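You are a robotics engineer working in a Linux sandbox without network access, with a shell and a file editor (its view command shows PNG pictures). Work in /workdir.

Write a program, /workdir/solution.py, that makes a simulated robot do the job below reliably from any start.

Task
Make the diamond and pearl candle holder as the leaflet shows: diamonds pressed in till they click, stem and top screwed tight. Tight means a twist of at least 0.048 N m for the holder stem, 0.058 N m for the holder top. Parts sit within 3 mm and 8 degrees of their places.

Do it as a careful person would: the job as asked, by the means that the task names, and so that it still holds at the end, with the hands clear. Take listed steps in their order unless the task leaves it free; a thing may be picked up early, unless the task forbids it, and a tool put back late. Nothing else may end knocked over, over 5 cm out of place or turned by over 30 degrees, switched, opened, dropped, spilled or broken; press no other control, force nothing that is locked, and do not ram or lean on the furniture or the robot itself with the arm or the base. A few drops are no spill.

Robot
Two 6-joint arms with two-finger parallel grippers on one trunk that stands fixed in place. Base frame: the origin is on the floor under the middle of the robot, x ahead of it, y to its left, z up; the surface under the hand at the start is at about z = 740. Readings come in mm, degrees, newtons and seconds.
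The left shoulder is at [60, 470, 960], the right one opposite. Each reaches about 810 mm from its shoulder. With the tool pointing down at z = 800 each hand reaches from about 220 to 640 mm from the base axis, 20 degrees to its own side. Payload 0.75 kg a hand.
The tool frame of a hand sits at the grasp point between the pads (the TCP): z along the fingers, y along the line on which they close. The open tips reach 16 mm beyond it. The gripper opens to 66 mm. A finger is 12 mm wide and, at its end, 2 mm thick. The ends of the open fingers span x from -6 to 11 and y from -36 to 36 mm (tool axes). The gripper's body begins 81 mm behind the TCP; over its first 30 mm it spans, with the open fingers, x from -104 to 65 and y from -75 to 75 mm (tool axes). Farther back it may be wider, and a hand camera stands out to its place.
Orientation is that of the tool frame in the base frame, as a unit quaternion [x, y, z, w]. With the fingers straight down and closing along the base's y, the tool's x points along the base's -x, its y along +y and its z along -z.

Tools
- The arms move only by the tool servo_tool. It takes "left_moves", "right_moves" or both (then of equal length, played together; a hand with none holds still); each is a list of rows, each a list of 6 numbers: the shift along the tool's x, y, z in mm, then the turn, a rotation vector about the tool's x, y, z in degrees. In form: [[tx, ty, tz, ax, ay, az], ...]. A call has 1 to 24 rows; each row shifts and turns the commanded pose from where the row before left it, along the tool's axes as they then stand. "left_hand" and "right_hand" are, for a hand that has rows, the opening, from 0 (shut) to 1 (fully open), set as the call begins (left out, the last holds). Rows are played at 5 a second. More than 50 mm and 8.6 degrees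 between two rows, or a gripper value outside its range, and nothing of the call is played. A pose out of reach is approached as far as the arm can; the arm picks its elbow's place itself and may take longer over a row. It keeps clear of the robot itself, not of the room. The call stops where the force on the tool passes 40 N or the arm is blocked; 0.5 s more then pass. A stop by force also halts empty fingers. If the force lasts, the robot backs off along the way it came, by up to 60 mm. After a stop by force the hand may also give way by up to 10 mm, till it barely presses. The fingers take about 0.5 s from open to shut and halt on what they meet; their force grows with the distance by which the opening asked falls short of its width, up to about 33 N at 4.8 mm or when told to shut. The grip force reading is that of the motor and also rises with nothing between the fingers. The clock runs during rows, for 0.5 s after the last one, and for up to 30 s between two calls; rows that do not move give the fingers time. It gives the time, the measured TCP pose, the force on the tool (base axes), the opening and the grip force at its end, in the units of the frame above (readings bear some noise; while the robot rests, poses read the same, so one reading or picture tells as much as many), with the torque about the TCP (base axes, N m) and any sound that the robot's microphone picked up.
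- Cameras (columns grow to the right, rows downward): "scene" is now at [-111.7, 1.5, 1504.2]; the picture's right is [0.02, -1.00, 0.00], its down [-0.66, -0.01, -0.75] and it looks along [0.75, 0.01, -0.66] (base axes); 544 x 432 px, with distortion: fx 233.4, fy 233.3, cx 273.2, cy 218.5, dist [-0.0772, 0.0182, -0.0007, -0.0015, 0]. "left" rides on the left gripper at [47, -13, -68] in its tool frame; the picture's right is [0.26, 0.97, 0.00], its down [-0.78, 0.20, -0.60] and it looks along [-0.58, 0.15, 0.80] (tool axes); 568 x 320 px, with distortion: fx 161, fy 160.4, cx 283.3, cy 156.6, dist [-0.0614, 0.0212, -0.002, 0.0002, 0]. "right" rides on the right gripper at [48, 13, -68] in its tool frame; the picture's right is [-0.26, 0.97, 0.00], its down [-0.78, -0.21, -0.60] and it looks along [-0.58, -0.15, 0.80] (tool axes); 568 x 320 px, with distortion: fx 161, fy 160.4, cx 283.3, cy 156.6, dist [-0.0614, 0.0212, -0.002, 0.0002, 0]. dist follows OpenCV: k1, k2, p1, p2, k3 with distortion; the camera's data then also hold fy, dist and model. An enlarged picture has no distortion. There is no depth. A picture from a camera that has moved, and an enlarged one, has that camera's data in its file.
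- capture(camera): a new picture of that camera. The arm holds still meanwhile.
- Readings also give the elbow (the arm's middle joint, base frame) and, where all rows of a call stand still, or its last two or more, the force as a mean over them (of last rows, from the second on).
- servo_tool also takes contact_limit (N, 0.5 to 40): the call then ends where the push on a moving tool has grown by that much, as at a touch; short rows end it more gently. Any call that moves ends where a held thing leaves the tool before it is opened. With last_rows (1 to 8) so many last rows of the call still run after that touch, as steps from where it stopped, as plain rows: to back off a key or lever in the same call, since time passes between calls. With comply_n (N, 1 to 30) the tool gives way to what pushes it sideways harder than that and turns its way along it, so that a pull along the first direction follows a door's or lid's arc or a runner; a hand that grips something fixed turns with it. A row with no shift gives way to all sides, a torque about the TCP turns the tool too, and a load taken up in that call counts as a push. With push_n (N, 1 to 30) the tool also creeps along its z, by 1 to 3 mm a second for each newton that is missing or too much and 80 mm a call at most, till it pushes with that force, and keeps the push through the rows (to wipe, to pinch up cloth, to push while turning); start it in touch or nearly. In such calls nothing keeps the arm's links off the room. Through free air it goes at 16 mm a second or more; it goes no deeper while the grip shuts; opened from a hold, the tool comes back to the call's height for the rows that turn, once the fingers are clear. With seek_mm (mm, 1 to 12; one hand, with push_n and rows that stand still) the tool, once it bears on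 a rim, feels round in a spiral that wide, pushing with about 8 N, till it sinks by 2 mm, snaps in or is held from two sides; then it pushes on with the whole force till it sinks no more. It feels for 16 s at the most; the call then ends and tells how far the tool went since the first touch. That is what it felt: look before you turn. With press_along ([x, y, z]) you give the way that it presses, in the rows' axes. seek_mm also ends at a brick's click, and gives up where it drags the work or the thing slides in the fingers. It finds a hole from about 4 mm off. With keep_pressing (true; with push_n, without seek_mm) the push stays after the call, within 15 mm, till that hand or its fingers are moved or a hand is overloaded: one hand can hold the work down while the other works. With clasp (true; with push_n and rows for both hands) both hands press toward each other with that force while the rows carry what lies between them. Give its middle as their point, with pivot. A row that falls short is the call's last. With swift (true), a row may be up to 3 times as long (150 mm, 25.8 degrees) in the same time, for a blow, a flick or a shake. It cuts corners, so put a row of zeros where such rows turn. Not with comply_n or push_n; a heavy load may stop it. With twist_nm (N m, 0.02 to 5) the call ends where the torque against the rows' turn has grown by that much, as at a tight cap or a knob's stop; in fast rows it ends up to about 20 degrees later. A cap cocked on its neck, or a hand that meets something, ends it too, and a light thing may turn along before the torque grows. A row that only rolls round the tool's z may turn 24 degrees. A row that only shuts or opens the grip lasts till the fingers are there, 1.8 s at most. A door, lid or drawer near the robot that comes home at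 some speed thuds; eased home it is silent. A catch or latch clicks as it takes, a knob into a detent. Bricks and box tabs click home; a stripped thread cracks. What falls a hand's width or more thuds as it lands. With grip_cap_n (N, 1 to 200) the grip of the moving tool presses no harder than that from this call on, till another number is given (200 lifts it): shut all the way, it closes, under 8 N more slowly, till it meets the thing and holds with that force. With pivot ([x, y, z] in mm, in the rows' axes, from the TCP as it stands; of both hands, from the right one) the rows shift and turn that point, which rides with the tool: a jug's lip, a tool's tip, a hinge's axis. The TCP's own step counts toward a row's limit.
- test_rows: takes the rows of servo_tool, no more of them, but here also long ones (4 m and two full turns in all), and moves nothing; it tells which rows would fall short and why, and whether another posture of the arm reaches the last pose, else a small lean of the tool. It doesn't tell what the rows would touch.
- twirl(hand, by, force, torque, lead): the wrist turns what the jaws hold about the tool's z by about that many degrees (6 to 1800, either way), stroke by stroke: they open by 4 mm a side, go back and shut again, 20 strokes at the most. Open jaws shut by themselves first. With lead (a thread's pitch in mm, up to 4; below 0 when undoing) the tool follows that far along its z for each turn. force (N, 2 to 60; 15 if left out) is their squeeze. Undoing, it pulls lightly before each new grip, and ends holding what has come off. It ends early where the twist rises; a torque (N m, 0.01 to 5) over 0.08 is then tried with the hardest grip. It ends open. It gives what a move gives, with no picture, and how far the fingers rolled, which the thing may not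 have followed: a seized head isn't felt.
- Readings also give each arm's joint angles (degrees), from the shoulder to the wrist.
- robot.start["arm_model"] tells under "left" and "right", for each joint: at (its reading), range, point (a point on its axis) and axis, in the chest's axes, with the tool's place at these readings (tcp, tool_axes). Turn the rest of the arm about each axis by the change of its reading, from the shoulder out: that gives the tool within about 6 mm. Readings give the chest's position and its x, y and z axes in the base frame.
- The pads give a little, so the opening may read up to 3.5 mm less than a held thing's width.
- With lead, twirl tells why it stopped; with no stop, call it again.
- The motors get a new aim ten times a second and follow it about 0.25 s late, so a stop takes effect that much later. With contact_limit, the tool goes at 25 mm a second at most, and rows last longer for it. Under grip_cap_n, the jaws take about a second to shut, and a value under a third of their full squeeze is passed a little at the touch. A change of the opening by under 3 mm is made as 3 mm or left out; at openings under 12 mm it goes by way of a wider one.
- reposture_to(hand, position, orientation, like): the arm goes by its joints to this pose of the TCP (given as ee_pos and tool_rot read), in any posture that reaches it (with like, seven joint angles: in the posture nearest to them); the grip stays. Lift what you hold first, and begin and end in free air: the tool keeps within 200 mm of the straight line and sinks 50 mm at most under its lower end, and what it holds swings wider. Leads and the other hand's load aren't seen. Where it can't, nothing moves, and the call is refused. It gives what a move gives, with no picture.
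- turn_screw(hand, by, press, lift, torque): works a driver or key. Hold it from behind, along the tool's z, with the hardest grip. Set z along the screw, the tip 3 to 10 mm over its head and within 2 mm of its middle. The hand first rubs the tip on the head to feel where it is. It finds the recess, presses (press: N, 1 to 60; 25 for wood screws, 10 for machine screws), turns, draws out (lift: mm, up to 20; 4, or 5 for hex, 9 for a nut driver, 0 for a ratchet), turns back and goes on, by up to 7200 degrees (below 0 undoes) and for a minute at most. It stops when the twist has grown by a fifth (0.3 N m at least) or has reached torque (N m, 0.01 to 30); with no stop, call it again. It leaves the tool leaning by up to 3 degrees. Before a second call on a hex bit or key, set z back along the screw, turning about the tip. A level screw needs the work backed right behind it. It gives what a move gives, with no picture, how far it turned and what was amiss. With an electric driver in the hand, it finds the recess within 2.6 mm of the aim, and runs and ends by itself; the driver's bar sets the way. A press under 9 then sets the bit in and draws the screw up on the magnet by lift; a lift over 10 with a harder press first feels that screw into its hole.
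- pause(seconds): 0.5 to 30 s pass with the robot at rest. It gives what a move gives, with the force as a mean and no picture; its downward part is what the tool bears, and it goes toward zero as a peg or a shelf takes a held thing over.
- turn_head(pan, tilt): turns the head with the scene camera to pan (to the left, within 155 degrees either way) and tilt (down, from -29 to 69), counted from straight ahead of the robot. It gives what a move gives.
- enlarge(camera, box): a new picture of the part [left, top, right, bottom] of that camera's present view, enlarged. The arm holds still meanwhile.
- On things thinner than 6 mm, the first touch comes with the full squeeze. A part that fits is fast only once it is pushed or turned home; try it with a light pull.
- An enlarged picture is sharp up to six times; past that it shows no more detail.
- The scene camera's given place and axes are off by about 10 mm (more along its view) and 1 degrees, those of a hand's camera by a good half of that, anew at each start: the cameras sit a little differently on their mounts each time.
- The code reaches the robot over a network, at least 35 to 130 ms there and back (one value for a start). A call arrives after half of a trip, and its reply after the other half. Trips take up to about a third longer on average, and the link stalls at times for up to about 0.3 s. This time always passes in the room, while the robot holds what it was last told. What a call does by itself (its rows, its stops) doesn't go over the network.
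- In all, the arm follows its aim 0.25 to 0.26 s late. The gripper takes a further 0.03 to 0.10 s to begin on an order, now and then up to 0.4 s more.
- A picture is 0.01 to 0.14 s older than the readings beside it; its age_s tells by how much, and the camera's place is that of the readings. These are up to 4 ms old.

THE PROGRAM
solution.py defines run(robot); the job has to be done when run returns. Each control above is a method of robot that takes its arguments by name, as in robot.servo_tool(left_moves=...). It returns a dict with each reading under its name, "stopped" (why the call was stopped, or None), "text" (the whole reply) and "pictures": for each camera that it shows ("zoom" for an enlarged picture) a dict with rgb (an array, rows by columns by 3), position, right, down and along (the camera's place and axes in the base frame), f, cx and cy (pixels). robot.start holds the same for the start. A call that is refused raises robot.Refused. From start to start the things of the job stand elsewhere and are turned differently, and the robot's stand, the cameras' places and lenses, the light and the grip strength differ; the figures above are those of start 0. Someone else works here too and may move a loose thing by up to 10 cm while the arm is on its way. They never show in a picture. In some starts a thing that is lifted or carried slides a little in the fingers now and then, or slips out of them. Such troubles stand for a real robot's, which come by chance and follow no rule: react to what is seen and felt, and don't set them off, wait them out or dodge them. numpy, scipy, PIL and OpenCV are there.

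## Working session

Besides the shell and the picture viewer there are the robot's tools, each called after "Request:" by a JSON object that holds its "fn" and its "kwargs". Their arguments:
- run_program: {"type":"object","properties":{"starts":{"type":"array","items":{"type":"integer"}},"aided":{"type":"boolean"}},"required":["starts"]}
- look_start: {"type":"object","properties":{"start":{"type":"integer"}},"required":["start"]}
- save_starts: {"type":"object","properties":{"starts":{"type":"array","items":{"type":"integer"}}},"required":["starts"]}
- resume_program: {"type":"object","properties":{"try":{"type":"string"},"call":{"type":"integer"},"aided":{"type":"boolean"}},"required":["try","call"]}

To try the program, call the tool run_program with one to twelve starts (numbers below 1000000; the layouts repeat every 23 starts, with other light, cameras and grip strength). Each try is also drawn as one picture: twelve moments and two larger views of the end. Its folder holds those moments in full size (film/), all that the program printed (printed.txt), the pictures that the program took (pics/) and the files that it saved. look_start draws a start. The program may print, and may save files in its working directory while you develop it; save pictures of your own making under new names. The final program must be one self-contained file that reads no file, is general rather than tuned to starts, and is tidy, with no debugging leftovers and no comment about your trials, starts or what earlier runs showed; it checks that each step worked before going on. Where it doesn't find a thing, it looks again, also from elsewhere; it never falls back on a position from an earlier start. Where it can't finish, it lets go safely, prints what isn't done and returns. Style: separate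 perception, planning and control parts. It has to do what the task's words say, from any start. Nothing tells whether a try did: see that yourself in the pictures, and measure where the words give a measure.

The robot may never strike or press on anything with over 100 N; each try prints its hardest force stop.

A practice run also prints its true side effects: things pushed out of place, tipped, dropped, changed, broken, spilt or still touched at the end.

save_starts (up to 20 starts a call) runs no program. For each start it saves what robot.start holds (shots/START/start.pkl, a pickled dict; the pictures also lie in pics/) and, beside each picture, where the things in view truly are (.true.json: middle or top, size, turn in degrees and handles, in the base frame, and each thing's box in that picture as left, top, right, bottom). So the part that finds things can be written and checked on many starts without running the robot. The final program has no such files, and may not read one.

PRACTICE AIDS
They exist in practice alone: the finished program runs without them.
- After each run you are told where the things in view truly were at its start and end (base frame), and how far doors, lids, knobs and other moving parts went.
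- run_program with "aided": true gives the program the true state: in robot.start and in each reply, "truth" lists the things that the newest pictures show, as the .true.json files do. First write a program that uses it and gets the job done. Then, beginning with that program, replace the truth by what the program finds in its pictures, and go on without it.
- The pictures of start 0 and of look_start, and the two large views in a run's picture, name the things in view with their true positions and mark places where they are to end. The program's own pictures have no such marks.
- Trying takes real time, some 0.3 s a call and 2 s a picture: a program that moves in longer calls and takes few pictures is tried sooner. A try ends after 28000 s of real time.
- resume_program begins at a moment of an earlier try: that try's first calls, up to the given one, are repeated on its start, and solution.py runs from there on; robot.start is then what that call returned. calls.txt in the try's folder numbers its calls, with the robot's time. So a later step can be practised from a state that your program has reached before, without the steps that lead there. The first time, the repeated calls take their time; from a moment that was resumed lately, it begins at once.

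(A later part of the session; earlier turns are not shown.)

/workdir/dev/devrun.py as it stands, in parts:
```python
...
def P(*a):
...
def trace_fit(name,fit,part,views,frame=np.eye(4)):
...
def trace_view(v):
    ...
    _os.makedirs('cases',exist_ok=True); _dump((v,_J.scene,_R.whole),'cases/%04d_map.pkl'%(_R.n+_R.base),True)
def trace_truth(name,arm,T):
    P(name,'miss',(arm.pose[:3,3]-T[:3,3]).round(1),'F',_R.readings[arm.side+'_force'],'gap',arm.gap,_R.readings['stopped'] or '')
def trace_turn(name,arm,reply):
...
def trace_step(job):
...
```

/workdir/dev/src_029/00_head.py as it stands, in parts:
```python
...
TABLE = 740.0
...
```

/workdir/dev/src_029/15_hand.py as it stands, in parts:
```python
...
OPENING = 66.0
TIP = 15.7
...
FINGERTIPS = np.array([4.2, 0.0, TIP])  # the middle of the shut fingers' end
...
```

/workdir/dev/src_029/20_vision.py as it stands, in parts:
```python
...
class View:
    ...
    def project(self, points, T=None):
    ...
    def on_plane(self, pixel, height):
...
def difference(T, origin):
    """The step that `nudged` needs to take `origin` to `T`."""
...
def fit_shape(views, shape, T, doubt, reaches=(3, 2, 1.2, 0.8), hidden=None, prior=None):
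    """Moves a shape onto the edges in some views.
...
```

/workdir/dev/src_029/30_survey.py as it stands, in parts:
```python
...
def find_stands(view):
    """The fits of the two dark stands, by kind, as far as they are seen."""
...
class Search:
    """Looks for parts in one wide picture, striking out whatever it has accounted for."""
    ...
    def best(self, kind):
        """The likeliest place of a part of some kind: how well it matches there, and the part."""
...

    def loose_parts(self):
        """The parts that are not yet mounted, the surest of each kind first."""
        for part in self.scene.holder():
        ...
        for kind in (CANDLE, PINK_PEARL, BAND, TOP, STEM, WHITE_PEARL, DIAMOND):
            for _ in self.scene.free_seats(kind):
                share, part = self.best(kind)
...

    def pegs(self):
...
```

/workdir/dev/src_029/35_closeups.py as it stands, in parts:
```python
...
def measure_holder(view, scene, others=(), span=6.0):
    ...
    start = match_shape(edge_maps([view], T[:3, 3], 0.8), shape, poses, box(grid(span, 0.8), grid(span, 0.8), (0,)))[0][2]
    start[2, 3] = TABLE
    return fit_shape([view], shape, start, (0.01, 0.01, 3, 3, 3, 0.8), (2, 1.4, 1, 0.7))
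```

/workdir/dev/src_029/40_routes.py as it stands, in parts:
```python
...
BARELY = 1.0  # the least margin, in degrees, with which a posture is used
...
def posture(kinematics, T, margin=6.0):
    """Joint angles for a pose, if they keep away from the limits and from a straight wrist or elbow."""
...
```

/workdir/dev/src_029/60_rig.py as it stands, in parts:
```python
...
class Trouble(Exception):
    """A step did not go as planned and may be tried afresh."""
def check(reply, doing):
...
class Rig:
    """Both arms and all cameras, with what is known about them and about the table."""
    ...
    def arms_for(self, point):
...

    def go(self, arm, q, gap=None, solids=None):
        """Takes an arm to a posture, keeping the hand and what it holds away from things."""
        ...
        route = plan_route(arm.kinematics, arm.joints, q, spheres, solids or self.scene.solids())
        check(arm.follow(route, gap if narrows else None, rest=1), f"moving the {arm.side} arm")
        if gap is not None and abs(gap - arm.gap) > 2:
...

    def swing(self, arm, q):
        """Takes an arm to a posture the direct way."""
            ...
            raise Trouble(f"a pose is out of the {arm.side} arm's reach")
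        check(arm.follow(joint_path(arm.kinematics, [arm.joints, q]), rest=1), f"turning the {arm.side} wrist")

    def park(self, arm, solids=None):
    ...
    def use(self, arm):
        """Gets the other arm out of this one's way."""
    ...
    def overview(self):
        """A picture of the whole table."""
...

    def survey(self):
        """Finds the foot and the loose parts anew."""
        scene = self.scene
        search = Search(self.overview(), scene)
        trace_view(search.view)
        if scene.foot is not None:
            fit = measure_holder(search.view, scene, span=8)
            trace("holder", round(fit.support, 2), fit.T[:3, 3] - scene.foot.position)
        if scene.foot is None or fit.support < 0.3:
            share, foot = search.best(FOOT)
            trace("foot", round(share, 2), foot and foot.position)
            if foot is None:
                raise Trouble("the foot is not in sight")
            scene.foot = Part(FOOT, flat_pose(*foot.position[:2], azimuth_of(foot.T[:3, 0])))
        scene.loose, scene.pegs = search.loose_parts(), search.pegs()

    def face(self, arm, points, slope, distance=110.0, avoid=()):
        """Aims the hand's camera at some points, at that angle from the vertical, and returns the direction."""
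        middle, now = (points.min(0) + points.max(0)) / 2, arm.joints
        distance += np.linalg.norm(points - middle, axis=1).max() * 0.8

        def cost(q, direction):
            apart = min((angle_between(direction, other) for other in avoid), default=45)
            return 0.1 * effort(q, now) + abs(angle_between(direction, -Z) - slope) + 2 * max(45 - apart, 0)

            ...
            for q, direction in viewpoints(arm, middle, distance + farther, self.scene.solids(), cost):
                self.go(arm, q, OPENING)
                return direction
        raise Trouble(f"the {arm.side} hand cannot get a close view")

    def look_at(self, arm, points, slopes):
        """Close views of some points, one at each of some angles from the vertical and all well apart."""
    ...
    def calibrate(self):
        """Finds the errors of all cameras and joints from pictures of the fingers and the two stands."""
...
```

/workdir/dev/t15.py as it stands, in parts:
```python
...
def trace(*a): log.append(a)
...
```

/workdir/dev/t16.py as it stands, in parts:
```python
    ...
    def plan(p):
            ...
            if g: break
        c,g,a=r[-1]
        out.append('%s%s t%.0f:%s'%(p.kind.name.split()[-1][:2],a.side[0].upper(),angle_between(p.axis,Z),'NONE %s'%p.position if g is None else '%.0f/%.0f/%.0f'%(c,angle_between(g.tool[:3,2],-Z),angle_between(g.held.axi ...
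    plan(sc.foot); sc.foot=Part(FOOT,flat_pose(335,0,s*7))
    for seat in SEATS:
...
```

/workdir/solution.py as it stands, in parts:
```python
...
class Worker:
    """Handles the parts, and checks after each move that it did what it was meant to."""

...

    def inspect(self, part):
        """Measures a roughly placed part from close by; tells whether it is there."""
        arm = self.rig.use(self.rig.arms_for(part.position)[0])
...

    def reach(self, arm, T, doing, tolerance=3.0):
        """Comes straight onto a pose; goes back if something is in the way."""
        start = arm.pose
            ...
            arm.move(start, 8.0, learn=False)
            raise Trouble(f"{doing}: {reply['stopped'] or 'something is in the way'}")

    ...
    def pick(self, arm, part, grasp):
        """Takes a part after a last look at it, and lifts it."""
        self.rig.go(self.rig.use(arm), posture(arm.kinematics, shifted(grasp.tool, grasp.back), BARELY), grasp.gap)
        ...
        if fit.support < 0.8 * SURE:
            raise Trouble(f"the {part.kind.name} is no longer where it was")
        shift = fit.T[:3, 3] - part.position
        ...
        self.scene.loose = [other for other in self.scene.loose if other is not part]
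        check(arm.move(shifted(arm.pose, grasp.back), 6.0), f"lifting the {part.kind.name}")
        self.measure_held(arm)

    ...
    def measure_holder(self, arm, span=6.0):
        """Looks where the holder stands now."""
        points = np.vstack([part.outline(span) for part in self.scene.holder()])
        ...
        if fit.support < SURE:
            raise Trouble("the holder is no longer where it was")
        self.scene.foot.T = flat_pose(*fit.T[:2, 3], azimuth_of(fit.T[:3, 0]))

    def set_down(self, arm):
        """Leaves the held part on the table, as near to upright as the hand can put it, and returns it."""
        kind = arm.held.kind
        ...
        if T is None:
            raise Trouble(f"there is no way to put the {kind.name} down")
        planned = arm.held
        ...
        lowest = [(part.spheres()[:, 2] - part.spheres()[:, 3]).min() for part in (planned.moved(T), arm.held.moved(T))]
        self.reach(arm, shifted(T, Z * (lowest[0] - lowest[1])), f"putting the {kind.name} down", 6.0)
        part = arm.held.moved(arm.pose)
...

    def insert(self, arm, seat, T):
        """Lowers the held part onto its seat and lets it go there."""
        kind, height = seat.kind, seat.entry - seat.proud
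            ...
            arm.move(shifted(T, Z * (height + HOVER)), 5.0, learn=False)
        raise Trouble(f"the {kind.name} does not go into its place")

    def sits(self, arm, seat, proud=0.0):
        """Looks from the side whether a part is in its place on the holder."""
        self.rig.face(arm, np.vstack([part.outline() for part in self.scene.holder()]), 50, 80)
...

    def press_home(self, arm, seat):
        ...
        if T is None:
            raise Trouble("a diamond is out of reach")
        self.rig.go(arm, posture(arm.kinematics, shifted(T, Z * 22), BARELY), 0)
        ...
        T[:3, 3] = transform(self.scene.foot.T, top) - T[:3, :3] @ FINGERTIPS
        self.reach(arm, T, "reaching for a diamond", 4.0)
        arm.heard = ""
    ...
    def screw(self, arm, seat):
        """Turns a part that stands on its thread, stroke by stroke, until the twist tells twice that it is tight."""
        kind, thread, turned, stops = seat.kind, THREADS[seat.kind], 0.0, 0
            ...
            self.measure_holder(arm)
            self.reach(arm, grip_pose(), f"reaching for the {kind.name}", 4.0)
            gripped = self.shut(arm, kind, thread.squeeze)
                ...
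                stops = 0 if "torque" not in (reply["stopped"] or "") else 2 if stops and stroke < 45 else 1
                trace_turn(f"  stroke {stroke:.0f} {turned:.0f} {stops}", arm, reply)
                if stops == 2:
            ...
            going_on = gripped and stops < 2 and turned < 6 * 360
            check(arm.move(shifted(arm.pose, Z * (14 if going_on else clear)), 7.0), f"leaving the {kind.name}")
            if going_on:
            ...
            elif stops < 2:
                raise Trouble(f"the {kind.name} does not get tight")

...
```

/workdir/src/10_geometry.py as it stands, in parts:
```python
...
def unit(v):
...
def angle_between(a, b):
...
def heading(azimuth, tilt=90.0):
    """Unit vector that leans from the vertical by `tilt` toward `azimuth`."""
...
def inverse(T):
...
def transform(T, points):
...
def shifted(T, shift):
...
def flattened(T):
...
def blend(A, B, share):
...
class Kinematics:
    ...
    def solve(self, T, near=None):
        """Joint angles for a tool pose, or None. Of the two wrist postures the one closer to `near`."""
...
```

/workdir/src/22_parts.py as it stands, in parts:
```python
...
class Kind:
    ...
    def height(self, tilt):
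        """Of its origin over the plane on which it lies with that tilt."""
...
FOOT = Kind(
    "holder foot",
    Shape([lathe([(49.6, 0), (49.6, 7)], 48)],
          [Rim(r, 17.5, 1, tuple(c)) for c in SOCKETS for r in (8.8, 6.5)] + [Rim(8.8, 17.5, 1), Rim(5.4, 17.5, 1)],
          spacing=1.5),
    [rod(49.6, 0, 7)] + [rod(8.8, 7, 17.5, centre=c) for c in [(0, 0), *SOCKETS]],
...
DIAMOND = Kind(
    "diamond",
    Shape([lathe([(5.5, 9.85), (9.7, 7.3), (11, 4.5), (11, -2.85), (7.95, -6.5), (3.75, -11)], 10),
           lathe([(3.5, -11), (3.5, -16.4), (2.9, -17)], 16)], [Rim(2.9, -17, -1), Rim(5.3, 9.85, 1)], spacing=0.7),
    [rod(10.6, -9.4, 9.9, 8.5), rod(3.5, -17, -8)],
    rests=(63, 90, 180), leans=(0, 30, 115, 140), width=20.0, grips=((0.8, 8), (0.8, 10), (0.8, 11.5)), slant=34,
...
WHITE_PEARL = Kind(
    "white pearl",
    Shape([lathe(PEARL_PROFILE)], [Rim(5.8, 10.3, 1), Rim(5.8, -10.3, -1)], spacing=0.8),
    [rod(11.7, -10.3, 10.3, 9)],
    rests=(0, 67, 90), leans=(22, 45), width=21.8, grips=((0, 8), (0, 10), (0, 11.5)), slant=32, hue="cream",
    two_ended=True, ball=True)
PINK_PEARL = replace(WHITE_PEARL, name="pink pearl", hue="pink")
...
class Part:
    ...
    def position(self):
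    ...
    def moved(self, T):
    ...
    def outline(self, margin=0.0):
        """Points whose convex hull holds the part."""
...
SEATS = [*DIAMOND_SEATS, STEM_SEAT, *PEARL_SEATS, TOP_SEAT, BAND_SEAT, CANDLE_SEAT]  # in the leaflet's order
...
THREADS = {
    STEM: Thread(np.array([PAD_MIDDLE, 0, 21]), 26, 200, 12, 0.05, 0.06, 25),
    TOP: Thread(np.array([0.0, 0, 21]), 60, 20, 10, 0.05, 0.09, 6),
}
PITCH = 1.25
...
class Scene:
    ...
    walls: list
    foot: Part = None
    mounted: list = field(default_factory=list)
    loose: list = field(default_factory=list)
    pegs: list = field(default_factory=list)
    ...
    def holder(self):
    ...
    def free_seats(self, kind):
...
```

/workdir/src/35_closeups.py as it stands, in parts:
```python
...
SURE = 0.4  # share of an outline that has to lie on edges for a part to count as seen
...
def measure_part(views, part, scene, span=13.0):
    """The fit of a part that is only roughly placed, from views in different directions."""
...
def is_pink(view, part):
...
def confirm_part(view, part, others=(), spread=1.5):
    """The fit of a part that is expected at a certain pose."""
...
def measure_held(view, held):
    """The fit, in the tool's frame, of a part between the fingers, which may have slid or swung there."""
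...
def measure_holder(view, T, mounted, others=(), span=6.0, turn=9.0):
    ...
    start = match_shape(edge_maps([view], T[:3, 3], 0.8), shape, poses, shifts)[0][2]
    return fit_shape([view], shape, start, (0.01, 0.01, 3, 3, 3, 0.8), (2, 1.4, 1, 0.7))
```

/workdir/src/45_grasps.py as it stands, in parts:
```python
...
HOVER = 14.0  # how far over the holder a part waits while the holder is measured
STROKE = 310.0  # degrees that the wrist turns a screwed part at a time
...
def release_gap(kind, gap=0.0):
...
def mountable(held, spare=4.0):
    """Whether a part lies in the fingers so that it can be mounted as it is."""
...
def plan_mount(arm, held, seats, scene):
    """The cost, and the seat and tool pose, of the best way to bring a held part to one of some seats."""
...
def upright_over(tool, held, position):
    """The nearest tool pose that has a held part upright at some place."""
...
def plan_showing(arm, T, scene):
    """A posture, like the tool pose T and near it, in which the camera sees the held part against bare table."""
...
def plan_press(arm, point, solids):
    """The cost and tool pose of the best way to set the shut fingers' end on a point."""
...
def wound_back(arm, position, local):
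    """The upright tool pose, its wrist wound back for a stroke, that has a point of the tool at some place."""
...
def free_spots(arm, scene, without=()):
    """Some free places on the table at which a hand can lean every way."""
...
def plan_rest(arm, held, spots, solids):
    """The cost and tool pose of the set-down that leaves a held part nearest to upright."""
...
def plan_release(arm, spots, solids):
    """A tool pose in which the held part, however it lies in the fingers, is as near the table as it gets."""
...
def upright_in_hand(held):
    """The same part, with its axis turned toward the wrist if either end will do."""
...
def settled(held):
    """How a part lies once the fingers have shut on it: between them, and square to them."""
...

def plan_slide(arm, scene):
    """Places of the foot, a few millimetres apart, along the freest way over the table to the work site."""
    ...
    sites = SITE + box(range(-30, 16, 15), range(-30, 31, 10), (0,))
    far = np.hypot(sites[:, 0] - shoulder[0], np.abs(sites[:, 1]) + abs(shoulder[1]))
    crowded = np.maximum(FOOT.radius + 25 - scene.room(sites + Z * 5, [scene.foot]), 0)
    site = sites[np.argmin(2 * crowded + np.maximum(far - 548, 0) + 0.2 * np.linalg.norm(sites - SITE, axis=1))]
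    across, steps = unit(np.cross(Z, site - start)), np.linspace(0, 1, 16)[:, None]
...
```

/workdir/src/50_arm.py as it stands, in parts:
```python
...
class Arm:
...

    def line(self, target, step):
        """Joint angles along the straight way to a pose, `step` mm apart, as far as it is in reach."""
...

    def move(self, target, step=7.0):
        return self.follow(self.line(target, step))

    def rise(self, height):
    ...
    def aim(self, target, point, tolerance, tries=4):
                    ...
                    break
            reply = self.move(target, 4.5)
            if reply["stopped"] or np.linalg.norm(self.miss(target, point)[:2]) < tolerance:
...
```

```bash
cd /workdir; python3 - <<'EOF'
p='/workdir/src/35_closeups.py'; s=open(p).read()
s=s.replace('''    return fit_shape([view], shape, start, (0.01''','''    start[2, 3] = TABLE
    return fit_shape([view], shape, start, (0.01''')
open(p,'w').write(s)

p='/workdir/src/45_grasps.py'; s=open(p).read()
s=s.replace('''def plan_slide(arm, scene):''','''def remoteness(points, shoulder):
    """How far places on the table are from the farther of the two shoulders."""
    return np.hypot(points[..., 0] - shoulder[0], np.abs(points[..., 1]) + abs(shoulder[1]))


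def workable(points, shoulder):
    return (remoteness(points, shoulder) < 578) & (points[..., 0] > 285)


def plan_slide(arm, scene):''')
s=s.replace('''    far = np.hypot(sites[:, 0] - shoulder[0], np.abs(sites[:, 1]) + abs(shoulder[1]))
''','''    sites = sites[remoteness(sites, shoulder) < 570]
    far = np.maximum(remoteness(sites, shoulder) - 548, 0)
''').replace("2 * crowded + np.maximum(far - 548, 0) +","2 * crowded + far +")
open(p,'w').write(s)

p='/workdir/src/30_survey.py'; s=open(p).read()
s=s.replace('''    def loose_parts(self):
        """The parts that are not yet mounted, the surest of each kind first."""''','''    def loose_parts(self, held):
        """The parts that are neither mounted nor, by their kinds, held; the surest of each kind first."""''')
s=s.replace("for _ in self.scene.free_seats(kind):","for _ in self.scene.free_seats(kind)[held.count(kind):]:")
open(p,'w').write(s)

p='/workdir/src/60_rig.py'; s=open(p).read()
s=s.replace("gap if narrows else None, rest=1)","gap if narrows else None)").replace("[arm.joints, q]), rest=1)","[arm.joints, q]))")
a=s.index('    def survey('); b=s.index('    def face(')
s=s[:a]+'''    def survey(self):
        """Finds the stands, the foot and the loose parts anew."""
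        scene, view = self.scene, self.overview()
        trace_view(view)
        for stand, fit in find_stands(view).items():
            place = view.on_plane(view.project(fit.T[:3, 3]), TABLE)
            if np.linalg.norm(place - scene.stands[stand][:3, 3]) > 6:
                trace("STAND MOVED", stand.name, place - scene.stands[stand][:3, 3])
                scene.stands[stand] = flattened(pose(fit.T[:3, :3], place))
        search = Search(view, scene)
        known = scene.foot and measure_holder(view, scene.foot.T, scene.mounted, span=8)
        found = search.best(FOOT)[1]
        found = found and measure_holder(view, flattened(found.T), scene.mounted, span=8)
        trace("holder", *[fit and (round(fit.support, 2), fit.T[:3, 3]) for fit in (known, found)])
        if found and (not known or found.support > known.support + 0.08):
            scene.foot, scene.displaced = Part(FOOT, flattened(found.T)), True
        elif known:
            scene.foot.T = flattened(known.T)
        else:
            raise Trouble("the foot is not in sight")
        scene.loose = search.loose_parts([arm.held.kind for arm in self.arms if arm.held])
        scene.pegs = search.pegs()

'''+s[b:]
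s=s.replace("self.go(arm, q, OPENING)\n                return direction","self.go(arm, q, None if arm.held else OPENING)\n                return direction")
open(p,'w').write(s)

p='/workdir/src/22_parts.py'; s=open(p).read()
s=s.replace('''    foot: Part = None
''','''    foot: Part = None
    displaced: bool = False  # the foot has been found in a new place, and it is not yet known which way round
''')
open(p,'w').write(s)
EOF
cat > src/70_handling.py <<'EOF'
# ======================================================================================
# Control: taking, putting down and mounting
# ======================================================================================


class Worker:
    """Handles the parts, and checks after each move that it did what it was meant to."""

    def __init__(self, rig):
        self.rig, self.scene = rig, rig.scene
        self.probing = 0.0  # the direction in which to try next when a part bears on a rim

    def inspect(self, part):
        """Measures a roughly placed part from close by; tells whether it is there."""
        arm = self.rig.use(self.rig.arms_for(part.position)[0])
        views = self.rig.look_at(arm, part.outline(12), (10, 40))
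        fit = measure_part(views, part, self.scene)
        trace_fit("inspect " + part.kind.name, fit, part, views)
        if fit.support < SURE:
            return False
        part.T = fit.T
        if part.kind in (WHITE_PEARL, PINK_PEARL):
            part.kind = PINK_PEARL if is_pink(views[0], part) else WHITE_PEARL
        return True

    def inspect_holder(self, arm, slope):
        """Measures the holder from close by, at that angle from the vertical."""
        self.rig.face(self.rig.use(arm), np.vstack([part.outline() for part in self.scene.holder()]), slope, 80)
        self.measure_holder(arm)

    def measure_holder(self, arm):
        """Looks where the holder stands now."""
        scene = self.scene
        view = arm.zoom(np.vstack([part.outline(7) for part in scene.holder()]))
        held = [arm.held.moved(view.hand)] if arm.held else []
        fit = measure_holder(view, scene.foot.T, scene.mounted, held, 7.0, 180 if scene.displaced else 9)
        trace_fit("  holder", fit, scene.foot, [view])
        if fit.support < SURE:
            raise Trouble("the holder is no longer where it was")
        scene.foot.T, scene.displaced = fit.T, False

    def examine(self, arm, T):
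        """Looks how the part lies between the fingers, on the way to the tool pose T."""
        self.rig.go(self.rig.use(arm), plan_showing(arm, T, self.scene))
        held = arm.held
        view = arm.zoom(transform(arm.pose, held.outline(8)))
        fit = measure_held(view, held)
        trace_fit("  held", fit, held, [view], view.hand)
        if not arm.holds() or fit.support < 0.7 * SURE:
            raise Trouble(f"the {held.kind.name} is not seen between the fingers")
        arm.held = upright_in_hand(Part(held.kind, fit.T))

    def reach(self, arm, T, doing, tolerance=3.0):
        """Comes straight onto a pose; goes back if something is in the way."""
        start = arm.pose
        reply = arm.descend(T)
        miss = arm.miss(T, FINGERTIPS)
        trace("  reach", doing, miss, reply["stopped"])
        if reply["stopped"] or np.linalg.norm(miss) > tolerance:
            arm.move(start)
            raise Trouble(f"{doing}: {reply['stopped'] or 'something is in the way'}")

    def shut(self, arm, squeeze, least, most):
        """Closes the fingers and tells whether they hold something of about the expected width."""
        arm.set_gap(0, 5 if squeeze > 40 else 8, grip_cap_n=squeeze)
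        trace("  shut", arm.gap)
        return least - 3.5 < arm.gap < most + 3.5

    def grip(self, arm, grasp, T):
        """Comes onto the tool pose T and shuts the fingers there."""
        kind = grasp.held.kind
        self.reach(arm, T, f"reaching for the {kind.name}")
        if not self.shut(arm, kind.squeeze, kind.width, max(kind.width, grasp.gap - 6) if kind.ball else kind.width):
            arm.set_gap(grasp.gap, 3)
            arm.move(shifted(arm.pose, grasp.back))
            raise Trouble(f"the fingers missed the {kind.name}")

    def let_go(self, arm, kind, rise):
        arm.set_gap(release_gap(kind, arm.gap), 3)
        arm.held = None
        arm.rise(rise)

    def approach(self, arm, grasp):
        self.rig.go(self.rig.use(arm), posture(arm.kinematics, shifted(grasp.tool, grasp.back), BARELY), grasp.gap)

    def pick(self, arm, part, grasp):
        """Takes a part after a last look at it, and lifts it."""
        self.approach(arm, grasp)
        view = arm.zoom(part.outline(7))
        fit = confirm_part(view, part)
        trace_fit("  confirm", fit, part, [view])
        if fit.support < 0.7 * SURE:
            raise Trouble(f"the {part.kind.name} is no longer where it was")
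        shift = fit.T[:3, 3] - part.position
        part.T = shifted(part.T, shift)
        self.grip(arm, grasp, shifted(grasp.tool, shift))
        arm.held = settled(upright_in_hand(part.moved(inverse(arm.pose))))
        self.scene.loose = [other for other in self.scene.loose if other is not part]
        check(arm.move(shifted(arm.pose, grasp.back), 6.0), f"lifting the {part.kind.name}")

    def tow(self):
        """Slides the foot, which is too heavy for the fingers to lift, to where both hands reach it."""
        foot, arms = self.scene.foot, self.rig.arms_for(self.scene.foot.position)
        self.inspect_holder(arms[0], 20)
        for arm in arms:
            places = plan_slide(arm, self.scene)
            cost, grasp = plan_tow(arm, places, self.scene)
            trace("tow", arm.side, cost, places[::6])
            if grasp is not None:
                break
        else:
            raise Trouble("there is no way to take hold of the foot")
        planned = foot.T
        self.approach(arm, grasp)
        self.measure_holder(arm)
        self.grip(arm, grasp, foot.T @ inverse(planned) @ grasp.tool)
        start = arm.pose
        reply = arm.follow(arm.solve(sliding_poses(arm, start, foot.position, places)))
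        trace("  towed", reply["stopped"], arm.gap, reply[arm.side + "_force"])
        foot.T = flattened(arm.pose @ inverse(start) @ foot.T)
        arm.ease()
        self.let_go(arm, grasp.held.kind, 35)
        check(reply, "sliding the foot")
        self.measure_holder(arm)

    def set_down(self, arm):
        """Leaves the held part on the table, as near to upright as the hand can put it, and returns it."""
        kind, spots, solids = arm.held.kind, free_spots(arm, self.scene), self.scene.solids()
        T = plan_rest(arm, arm.held, spots, solids)[1]
        T = plan_release(arm, spots, solids) if T is None else T
        if T is None:
            raise Trouble(f"there is no way to put the {kind.name} down")
        self.rig.go(self.rig.use(arm), posture(arm.kinematics, shifted(T, Z * 35), BARELY))
        self.reach(arm, T, f"putting the {kind.name} down", 6.0)
        part = arm.held.moved(arm.pose)
        self.let_go(arm, kind, 35)
        self.scene.loose.append(part)
        return part

    def insert(self, arm, seat, T):
        """Lowers the held part onto its seat and lets it go there."""
        kind, travel = seat.kind, seat.entry - seat.proud
        self.rig.go(self.rig.use(arm), posture(arm.kinematics, shifted(T, Z * (travel + HOVER)), BARELY))
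        self.measure_holder(arm)
        T = upright_over(T, arm.held, self.scene.place(seat) + Z * seat.proud)
        self.rig.forget_sounds()
        for attempt in range(4):
            self.probing += 137.5
            goal = shifted(T, heading(self.probing) * 1.6 * (attempt > 0))
            if self.enter(arm, goal, travel):
                break
            arm.rise(9)
        else:
            arm.rise(HOVER)
            raise Trouble(f"the {kind.name} does not go into its place")
        if travel > 8:
            arm.move(goal, 5.0)
            trace_truth("  down", arm, goal)
        if kind in THREADS:
            arm.press(5, arm.held.position, 3)
            trace_truth("  pressed", arm, goal)
        arm.ease()
        self.scene.mounted.append(seat)
        self.let_go(arm, kind, travel + HOVER)

    def enter(self, arm, T, travel):
        """Takes the held part the first millimetres of its way to T; tells whether it went in."""
        held = arm.held
        end = held.position - held.axis * held.kind.height(0)
        check(arm.aim(shifted(T, Z * (travel + 2.5)), end, 0.8), f"bringing the {held.kind.name} to its place")
        trace_truth("  over", arm, shifted(T, Z * (travel + 2.5)), end)
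        reply = arm.move(shifted(T, Z * (travel - min(travel + 1, 6.5))), 4.6)
        trace_truth("  in", arm, shifted(T, Z * travel), end)
        return not reply["stopped"] and travel - arm.miss(T, end)[2] > min(travel / 2, 3.2)

    def sits(self, arm, seat, proud=0.0):
        """Looks from the side whether a part is in its place on the holder."""
        self.inspect_holder(arm, 50)
        parts = self.scene.holder()
        expected = parts.pop(1 + self.scene.mounted.index(seat))
        expected.T = shifted(expected.T, Z * proud)
        view = arm.zoom(expected.outline(8))
        fit = confirm_part(view, expected, parts)
        trace_fit("  sits", fit, expected, [view])
        return fit.support > 0.7 * SURE and np.linalg.norm(fit.T[:3, 3] - expected.position) < 3.0

    def press_home(self, arm, seat):
        """Presses on a diamond with the shut fingers, harder and harder, until it clicks."""
        lift = Z * (DIAMOND.height(180) + 1.0)
        _, T = plan_press(arm, self.scene.place(seat) + lift, self.scene.solids())
        if T is None:
            raise Trouble("a diamond is out of reach")
        self.rig.go(arm, posture(arm.kinematics, shifted(T, Z * 22), BARELY), 0)
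        self.measure_holder(arm)
        T[:3, 3] = self.scene.place(seat) + lift - T[:3, :3] @ FINGERTIPS
        self.reach(arm, T, "reaching for a diamond", 4.0)
        for more, rows in ((15, 5), (6, 3), (6, 3), (6, 3)):
            reply = arm.press(more, FINGERTIPS, rows, 3)
            trace("  press", more, reply[arm.side + "_force"], arm.miss(T, FINGERTIPS), arm.heard)
            if self.rig.heard("snap") or reply["stopped"]:
                break
        arm.rise(25)
        if not self.rig.heard("snap"):
            raise Trouble("a diamond has not clicked")

    def screw(self, arm, seat):
        """Turns a part that stands on its thread, stroke by stroke, until the twist tells twice that it is tight."""
        kind, thread, turned, stops = seat.kind, THREADS[seat.kind], 0.0, 0
        clear = kind.height(180) - thread.grip[2] + TIP + 12

        def grip_pose(above=0.0):
            proud = max(seat.proud - PITCH * turned / 360, 0)
            return wound_back(arm, self.scene.place(seat) + Z * (proud + above), thread.grip)

        self.rig.go(arm, posture(arm.kinematics, grip_pose(clear), BARELY), thread.gap)
        while stops < 2:
            self.measure_holder(arm)
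            self.reach(arm, grip_pose(), f"reaching for the {kind.name}", 4.0)
            gripped = self.shut(arm, thread.squeeze, kind.width, kind.width)
            if gripped:
                arm.press(thread.push, thread.grip, 2, 1)
                step, twist = (2.5, thread.tight) if stops else (7.5, thread.seated)
                reply, stroke = arm.turn_about(thread.grip, STROKE, step, twist_nm=twist)
                turned += stroke
                stops = 0 if "torque" not in (reply["stopped"] or "") else 2 if stops and stroke < 45 else 1
                trace_turn(f"  stroke {stroke:.0f} {turned:.0f} {stops}", arm, reply)
                if stops == 2:
                    arm.press(thread.push, thread.grip, 2, 1)
                    trace_turn("  extra", arm, arm.turn_about(thread.grip, thread.extra, 2.5)[0])
                arm.ease()
                self.scene.foot.T[:2, 3] = transform(arm.pose, thread.grip)[:2]
            arm.set_gap(thread.gap, 3)
            going_on = gripped and stops < 2 and turned < 6 * 360
            check(arm.rise(14 if going_on else clear), f"leaving the {kind.name}")
            if going_on:
                self.rig.swing(arm, posture(arm.kinematics, grip_pose(14), BARELY))
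            elif stops < 2:
                raise Trouble(f"the {kind.name} does not get tight")


EOF
cat > src/90_job.py <<'EOF'
# ======================================================================================
# The job
# ======================================================================================

ATTEMPTS = 10


class Job:
    """Works through the leaflet's steps, and starts a step afresh when something goes wrong in it."""

    def __init__(self, robot):
        self.robot, self.rig = robot, Rig(robot)
        self.worker, self.scene = Worker(self.rig), self.rig.scene
        self.pending = None  # the seat of a part that has been put in but is not yet checked and fast
        self.steps = [None] + [seat.kind for seat in SEATS]

    def run(self):
        while self.steps:
            trace_step(self)
            for attempt in range(ATTEMPTS):
                try:
                    self.rig.calibrate() if self.steps[0] is None else self.mount(self.steps[0])
                    break
                except (Trouble, self.robot.Refused) as trouble:
                    print("Trying again:", trouble)
                    trace("TROUBLE", trouble)
                    self.clear_hands(keep=attempt % 2 == 0)
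            else:
                print("Not done:", ", ".join(kind.name for kind in self.steps if kind))
                break
            del self.steps[0]
        self.clear_hands()

    def clear_hands(self, keep=False):
        """Gets both hands out of the way, and empty unless they are to keep what they hold."""
        for arm in self.rig.arms:
            try:
                if not arm.holds():
                    arm.held = None
                elif not keep:
                    self.worker.set_down(arm)
                self.rig.park(arm)
            except (Trouble, self.robot.Refused) as trouble:
                print("While clearing the hands:", trouble)
                trace("TROUBLE 2", trouble)

    def mount(self, kind):
        """One step of the leaflet."""
        self.rig.survey()
        if not workable(self.scene.foot.position, self.rig.arms[0].kinematics.shoulder):
            self.clear_hands()
            self.worker.tow()
        elif self.scene.displaced:
            self.worker.inspect_holder(min(self.rig.arms, key=Arm.holds), 20)
        if self.pending is None:
            self.pending = self.put_in(kind)
        seat, arm = self.pending, self.rig.use(self.arm_for(self.pending))
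        if not self.worker.sits(arm, seat, seat.proud if kind in THREADS else 0):
            self.scene.mounted.remove(seat)
            self.pending = None
            raise Trouble(f"the {kind.name} is not in its place")
        if kind is DIAMOND and not self.rig.heard("snap"):
            self.worker.press_home(arm, seat)
        if kind in THREADS:
            self.worker.screw(arm, seat)
            if not self.worker.sits(arm, seat):
                raise Trouble(f"the {kind.name} is not fully screwed down")
        self.pending = None

    def arm_for(self, seat):
        """Of the arms that reach a seat well, the one that is nearer to it now."""
        place = self.scene.place(seat)
        return min(self.rig.arms, key=lambda arm: np.linalg.norm(arm.pose[:3, 3] - place)
                   + 30 * max(np.linalg.norm((place - arm.kinematics.shoulder)[:2]) - 570, 0))

    def take(self, part, planners=(plan_grasp, plan_any_grasp)):
        """Picks up a part with the arm that does so best, and returns that arm; None if neither can."""
        for plan in planners[:None if part.kind.ball else 1]:
            for arm in self.rig.arms_for(part.position):
                cost, grasp = plan(arm, part, self.scene)
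                trace("grasp", plan.__name__, arm.side, round(cost, 1), grasp and np.r_[angle_between(grasp.tool[:3, 2], -Z), angle_between(grasp.held.axis, -Z), grasp.held.position, grasp.gap].round())
                if grasp is not None:
                    self.worker.pick(arm, part, grasp)
                    return arm
        return None

    def fetch(self, kind):
        """Picks up the nearest loose part of some kind that can be had and returns the arm that holds it."""
        awkward = []
        for part in sorted(self.scene.loose, key=lambda part: part.position[0]):
            if part.kind is not kind:
                continue
            if not self.worker.inspect(part):
                self.scene.loose.remove(part)
                self.scene.dismissed.append(part)
            elif part.kind is kind:
                if arm := self.take(part, (plan_grasp,)):
                    return arm
                awkward.append(part)
        for part in awkward:
            if arm := self.take(part):
                return arm
        raise Trouble(f"no {kind.name} is to be had")

    def way_in(self, arm):
        """The seat and tool pose for the part in a hand; None if it has to be taken differently first."""
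        seats = self.scene.free_seats(arm.held.kind)[:None if arm.held.kind is DIAMOND else 1]
        return plan_mount(arm, arm.held, seats, self.scene)[1] if mountable(arm.held) else None

    def put_in(self, kind):
        """Brings a part to its seat, turning it upright on the table first if need be, and returns the seat."""
        arm = next(filter(Arm.holds, self.rig.arms), None) or self.fetch(kind)
        for _ in range(5):
            way = self.way_in(arm)
            self.worker.examine(arm, arm.pose if way is None else way[1])
            if way := self.way_in(arm):
                self.worker.insert(arm, *way)
                return way[0]
            part = self.worker.set_down(arm)
            arm = self.worker.inspect(part) and self.take(part)
            if not arm:
                break
        raise Trouble(f"the {kind.name} could not be turned upright")


def run(robot):
    Job(robot).run()
EOF
python3 - <<'EOF'
p='/workdir/src/50_arm.py'; s=open(p).read()
a=s.index('    def line('); b=s.index('    def move(')
s=s[:a]+'''    def solve(self, poses):
        """Joint angles for some poses in a row, as far as they are in reach."""
        path = [self.joints]
        for T in poses:
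            if (q := self.kinematics.solve(T, path[-1])) is None:
                break
            path.append(q)
        return path[1:]

'''+s[b:]
s=s.replace('''        return self.follow(self.line(target, step))
''','''        """Goes straight to a pose, by up to `step` mm a row."""
        start = self.pose
        way = difference(target, start)
        count = math.ceil(max(np.linalg.norm(way[3:]) / step, np.linalg.norm(way[:3]) / min(step, 6), 1))
        return self.follow(self.solve(blend(start, target, k / count) for k in range(1, count + 1)))

    def descend(self, target):
        """Comes onto a pose in a straight line, slowly at the end."""
        way = self.pose[:3, 3] - target[:3, 3]
        if np.linalg.norm(way) > 13:
            reply = self.move(shifted(target, unit(way) * 8))
            if reply["stopped"]:
                return reply
        return self.move(target, 4.6)
''')
s=s.replace("reply = self.move(target, 4.5)","reply = self.move(target, 4.6)")
open(p,'w').write(s)
p='/workdir/src/60_rig.py'; s=open(p).read()
s=s.replace('''    def go(self, arm''','''    def heard(self, sound):
        return any(sound in arm.heard for arm in self.arms)

    def forget_sounds(self):
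        for arm in self.arms:
            arm.heard = ""

    def go(self, arm''')
open(p,'w').write(s)
p='/workdir/dev/devrun.py'; s=open(p).read()
s=s.replace('''def trace_truth(name,arm,T):
    P(name,'miss',(arm.pose[:3,3]-T[:3,3]).round(1),''','''def trace_truth(name,arm,T,point=(0,0,0)):
    P(name,'miss',arm.miss(T,point).round(1),''')
open(p,'w').write(s)
EOF
dev/build.sh; sed -i 's/^    plan(sc.foot); sc.foot/    a=rig.arms_for(sc.foot.position)[0]; t0=time.time(); pl=plan_slide(a,sc); c,g=plan_tow(a,pl,sc); out.append("tow %s %.0f %s room %.0f (%.1fs)"%(pl[-1,:2],c,g and round(angle_between(g.tool[:3,2],-Z)),sc.room(pl+Z*5,[sc.foot]).min()-50,time.time()-t0)); sc.foot/' dev/t16.py; sed -i 's/^        c,g,a=r\[-1\]/        c,g,a=r[-1]\n        if g is None:\n            for a in rig.arms_for(p.position):\n                c,g=plan_any_grasp(a,p,sc); out.append("ANY")\n                if g: break/' dev/t16.py; time python3 dev/t16.py 0 1 2 3 6 8 16 | cut -c1-420
```

```text
0 tow [305. -20.] 3 15 room 20 (0.7s) | diL t90:188/10/90(4s) | diL t90:178/8/82(9s) | diL t0:15/20/20 | diL t114:191/27/89(10s) | diL t90:166/0/90 | diL t0:20/20/20 | stL t0:31/20/20 | peR t0:10/0/0 | peR t0:11/0/0 | peR t0:11/0/0 | toR t0:9/0/0 | baR t0:25/0/0 | caR t0:10/0/0
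1 tow [320.  10.] 4 0 room 8 (0.7s) | diR t90:181/0/90(12s) | diL t0:19/20/20 | diL t90:171/8/82(4s) | diL t0:19/20/20 | diR t63:29/30/33 | diL t90:168/0/90(3s) | stL t0:33/30/30 | peR t0:10/0/0 | peR t0:11/0/0 | peR t0:11/0/0 | toR t0:9/0/0 | baR t0:23/0/0 | caR t0:11/0/0
2 tow [335.   0.] 15 25 room 45 (0.7s) | diL t90:166/0/90 | diL t0:16/20/20 | diL t0:15/20/20 | diL t90:166/0/90 | diL t0:15/20/20 | diL t90:167/0/90 | stL t0:25/8/8 | peR t0:10/0/0 | peR t0:20/0/0 | peR t67:202/8/59 | toR t0:24/15/15 | baR t0:22/0/0 | caR t0:10/0/0
3 tow [335.   0.] 3 15 room 47 (0.2s) | diL t63:22/30/33 | diL t0:16/20/20 | diL t0:15/20/20 | diL t0:14/20/20 | diL t63:83/30/33 | diL t180:501/15/165 | stL t0:21/8/8 | peR t0:10/0/0 | peR t0:27/8/8 | peR t0:15/0/0 | toL t0:21/8/8 | baR t17:22/17/0 | caR t0:9/0/0
6 tow [335.   0.] -1 0 room 25 (0.1s) | diL t90:166/0/90 | diL t180:349/30/150(5s) | diL t90:166/0/90 | diL t0:14/20/20 | diR t90:192/20/70(3s) | ANY | diL t90:209/32/100 | stL t0:28/20/20 | peR t0:8/0/0 | peR t0:8/0/0 | peR t0:8/0/0 | toR t0:20/8/8 | baR t0:24/0/0 | caR t0:10/0/0
8 tow [335.   0.] 7 15 room 12 (0.4s) | diL t63:28/30/33 | diL t180:344/30/150(7s) | diL t90:165/0/90 | diL t90:228/35/61(9s) | diL t90:180/15/105(5s) | ANY | diL t116:106/24/138(4s) | stL t0:25/8/8 | peR t0:13/0/0 | peR t0:10/0/0 | peR t0:51/20/20 | toR t0:25/15/15 | baR t15:20/16/1 | caR t0:10/0/0
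16 tow [335.   0.] 8 15 room 38 (0.4s) | diL t90:166/0/90 | diL t143:182/30/113(7s) | diL t0:14/20/20 | diL t0:26/25/25 | diL t90:172/8/98 | ANY | diL t90:120/44/128 | stL t0:39/30/30 | peR t0:11/0/0 | peR t0:11/0/0 | peR t0:11/0/0 | toR t0:27/15/15 | baR t21:21/20/1 | caR t0:14/0/0
real	2m23.683s
user	2m22.605s
sys	0m0.164s
```

Request:
{"fn": "run_program", "kwargs": {"starts": [3,0], "aided": true}}

```text
start 3: the program ran to its end; ended at 831 s after 533 calls; force stops 0; side effects: none; picture: runs/034_start3/film.png
truly, at the start (base frame, mm): holder foot middle [469.0, -4.0, 749.0], turned -172.0 degrees; large white pearl middle [493.0, -123.0, 762.0], turned -108.0 degrees; large pink pearl middle [587.0, -206.0, 762.0], turned -138.0 degrees; large white pearl middle [483.0, -356.0, 750.0], turned 44.0 degrees; pearl band middle [584.0, -313.0, 755.0], turned 134.0 degrees; votive candle middle [506.0, -267.0, 779.0], turned 104.0 degrees; large diamond middle [599.0, 356.0, 749.0], turned -87.0 degrees; large diamond middle [465.0, 220.0, 761.0], turned -90.0 degrees; large diamond middle [465.0, 168.0, 761.0], turned -90.0 degrees; large diamond middle [457.0, 335.0, 749.0], turned 53.0 degrees; large diamond middle [626.0, 168.0, 753.0], turned -34.0 degrees; large diamond middle [515.0, 168.0, 761.0], turned -90.0 degrees; holder stem middle [575.0, 220.0, 793.0], turned -90.0 degrees; holder top middle [520.0, 107.0, 764.0], turned -113.0 degrees; pearl stand middle [535.0, -203.0, 750.0], turned -85.0 degrees; diamond stand middle [520.0, 220.0, 747.0], turned -90.0 degrees
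truly, at the end (base frame, mm): holder foot middle [340.0, 3.0, 749.0], turned -148.0 degrees; large white pearl middle [493.0, -123.0, 762.0], turned -108.0 degrees; large pink pearl middle [587.0, -206.0, 762.0], turned -138.0 degrees; large white pearl middle [483.0, -356.0, 750.0], turned 44.0 degrees; pearl band middle [584.0, -313.0, 755.0], turned 134.0 degrees; votive candle middle [506.0, -267.0, 779.0], turned 104.0 degrees; large diamond middle [313.0, 18.0, 763.0], turned -11.0 degrees; large diamond middle [341.0, -28.0, 763.0], turned 145.0 degrees; large diamond middle [366.0, 20.0, 763.0], turned 171.0 degrees; large diamond middle [367.0, -11.0, 763.0], turned 4.0 degrees; large diamond middle [626.0, 168.0, 753.0], turned -34.0 degrees; large diamond middle [313.0, -13.0, 763.0], turned -57.0 degrees; holder stem middle [575.0, 220.0, 793.0], turned -90.0 degrees; holder top middle [520.0, 107.0, 764.0], turned -113.0 degrees; diamond stand middle [520.0, 220.0, 747.0], turned -90.0 degrees; pearl stand middle [535.0, -203.0, 750.0], turned -85.0 degrees
Trying again: the holder is no longer where it was
Trying again: the diamond does not go into its place
Trying again: the holder is no longer where it was
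Trying again: the diamond could not be turned upright
Trying again: no diamond is to be had
Trying again: no diamond is to be had
Trying again: no diamond is to be had
Trying again: no diamond is to be had
Trying again: no diamond is to be had
Trying again: no diamond is to be had
Trying again: no diamond is to be had
Trying again: no diamond is to be had
Trying again: no diamond is to be had
Trying again: no diamond is to be had
Not done: diamond, holder stem, white pearl, pink pearl, white pearl, holder top, pearl band, candle

start 0: the program ran to its end; ended at 1343 s after 878 calls; force stops 0; side effects: none; picture: runs/034_start0/film.png
truly, at the start (base frame, mm): holder foot middle [524.0, -93.0, 749.0], turned 24.0 degrees; large white pearl middle [456.0, -255.0, 762.0], turned -80.0 degrees; large pink pearl middle [441.0, -326.0, 762.0], turned 176.0 degrees; large white pearl middle [522.0, -368.0, 762.0], turned -18.0 degrees; pearl band middle [602.0, -350.0, 759.0], turned -80.0 degrees; votive candle middle [540.0, -424.0, 767.0], turned 127.0 degrees; large diamond middle [506.0, 285.0, 750.0], turned -106.0 degrees; large diamond middle [474.0, 121.0, 761.0], turned -91.0 degrees; large diamond middle [344.0, 57.0, 750.0], turned -37.0 degrees; large diamond middle [486.0, 211.0, 753.0], turned 117.0 degrees; large diamond middle [423.0, 141.0, 750.0], turned -111.0 degrees; large diamond middle [523.0, 68.0, 761.0], turned -91.0 degrees; holder stem middle [584.0, 118.0, 793.0], turned -91.0 degrees; holder top middle [566.0, -268.0, 776.0], turned -34.0 degrees; pearl stand middle [535.0, -303.0, 750.0], turned -80.0 degrees; diamond stand middle [529.0, 120.0, 747.0], turned -91.0 degrees
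truly, at the end (base frame, mm): holder foot middle [311.0, -23.0, 749.0], turned 45.0 degrees; large white pearl middle [456.0, -255.0, 762.0], turned -81.0 degrees; large pink pearl middle [441.0, -326.0, 762.0], turned 176.0 degrees; large white pearl middle [522.0, -368.0, 762.0], turned -18.0 degrees; pearl band middle [602.0, -350.0, 759.0], turned -80.0 degrees; votive candle middle [540.0, -424.0, 767.0], turned 127.0 degrees; large diamond middle [281.0, -15.0, 763.0], turned -49.0 degrees; large diamond middle [289.0, -45.0, 763.0], turned -128.0 degrees; large diamond middle [319.0, -53.0, 763.0], turned 75.0 degrees; large diamond middle [333.0, -1.0, 763.0], turned 53.0 degrees; large diamond middle [341.0, -31.0, 763.0], turned 85.0 degrees; large diamond middle [303.0, 7.0, 763.0], turned -170.0 degrees; holder stem middle [311.0, -23.0, 794.0], turned -137.0 degrees; holder top middle [566.0, -268.0, 776.0], turned -34.0 degrees; pearl stand middle [535.0, -303.0, 750.0], turned -80.0 degrees
Trying again: the diamond does not go into its place
Trying again: the diamond could not be turned upright
Trying again: reaching for the diamond: something is in the way
Trying again: the holder is no longer where it was
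Trying again: reaching for the white pearl: something is in the way
Trying again: reaching for the white pearl: something is in the way
Trying again: reaching for the white pearl: something is in the way
Trying again: reaching for the white pearl: something is in the way
Trying again: reaching for the white pearl: something is in the way
Trying again: reaching for the white pearl: something is in the way
Trying again: reaching for the white pearl: something is in the way
Trying again: reaching for the white pearl: something is in the way
Trying again: reaching for the white pearl: something is in the way
Trying again: reaching for the white pearl: something is in the way
Not done: white pearl, pink pearl, white pearl, holder top, pearl band, candle
```

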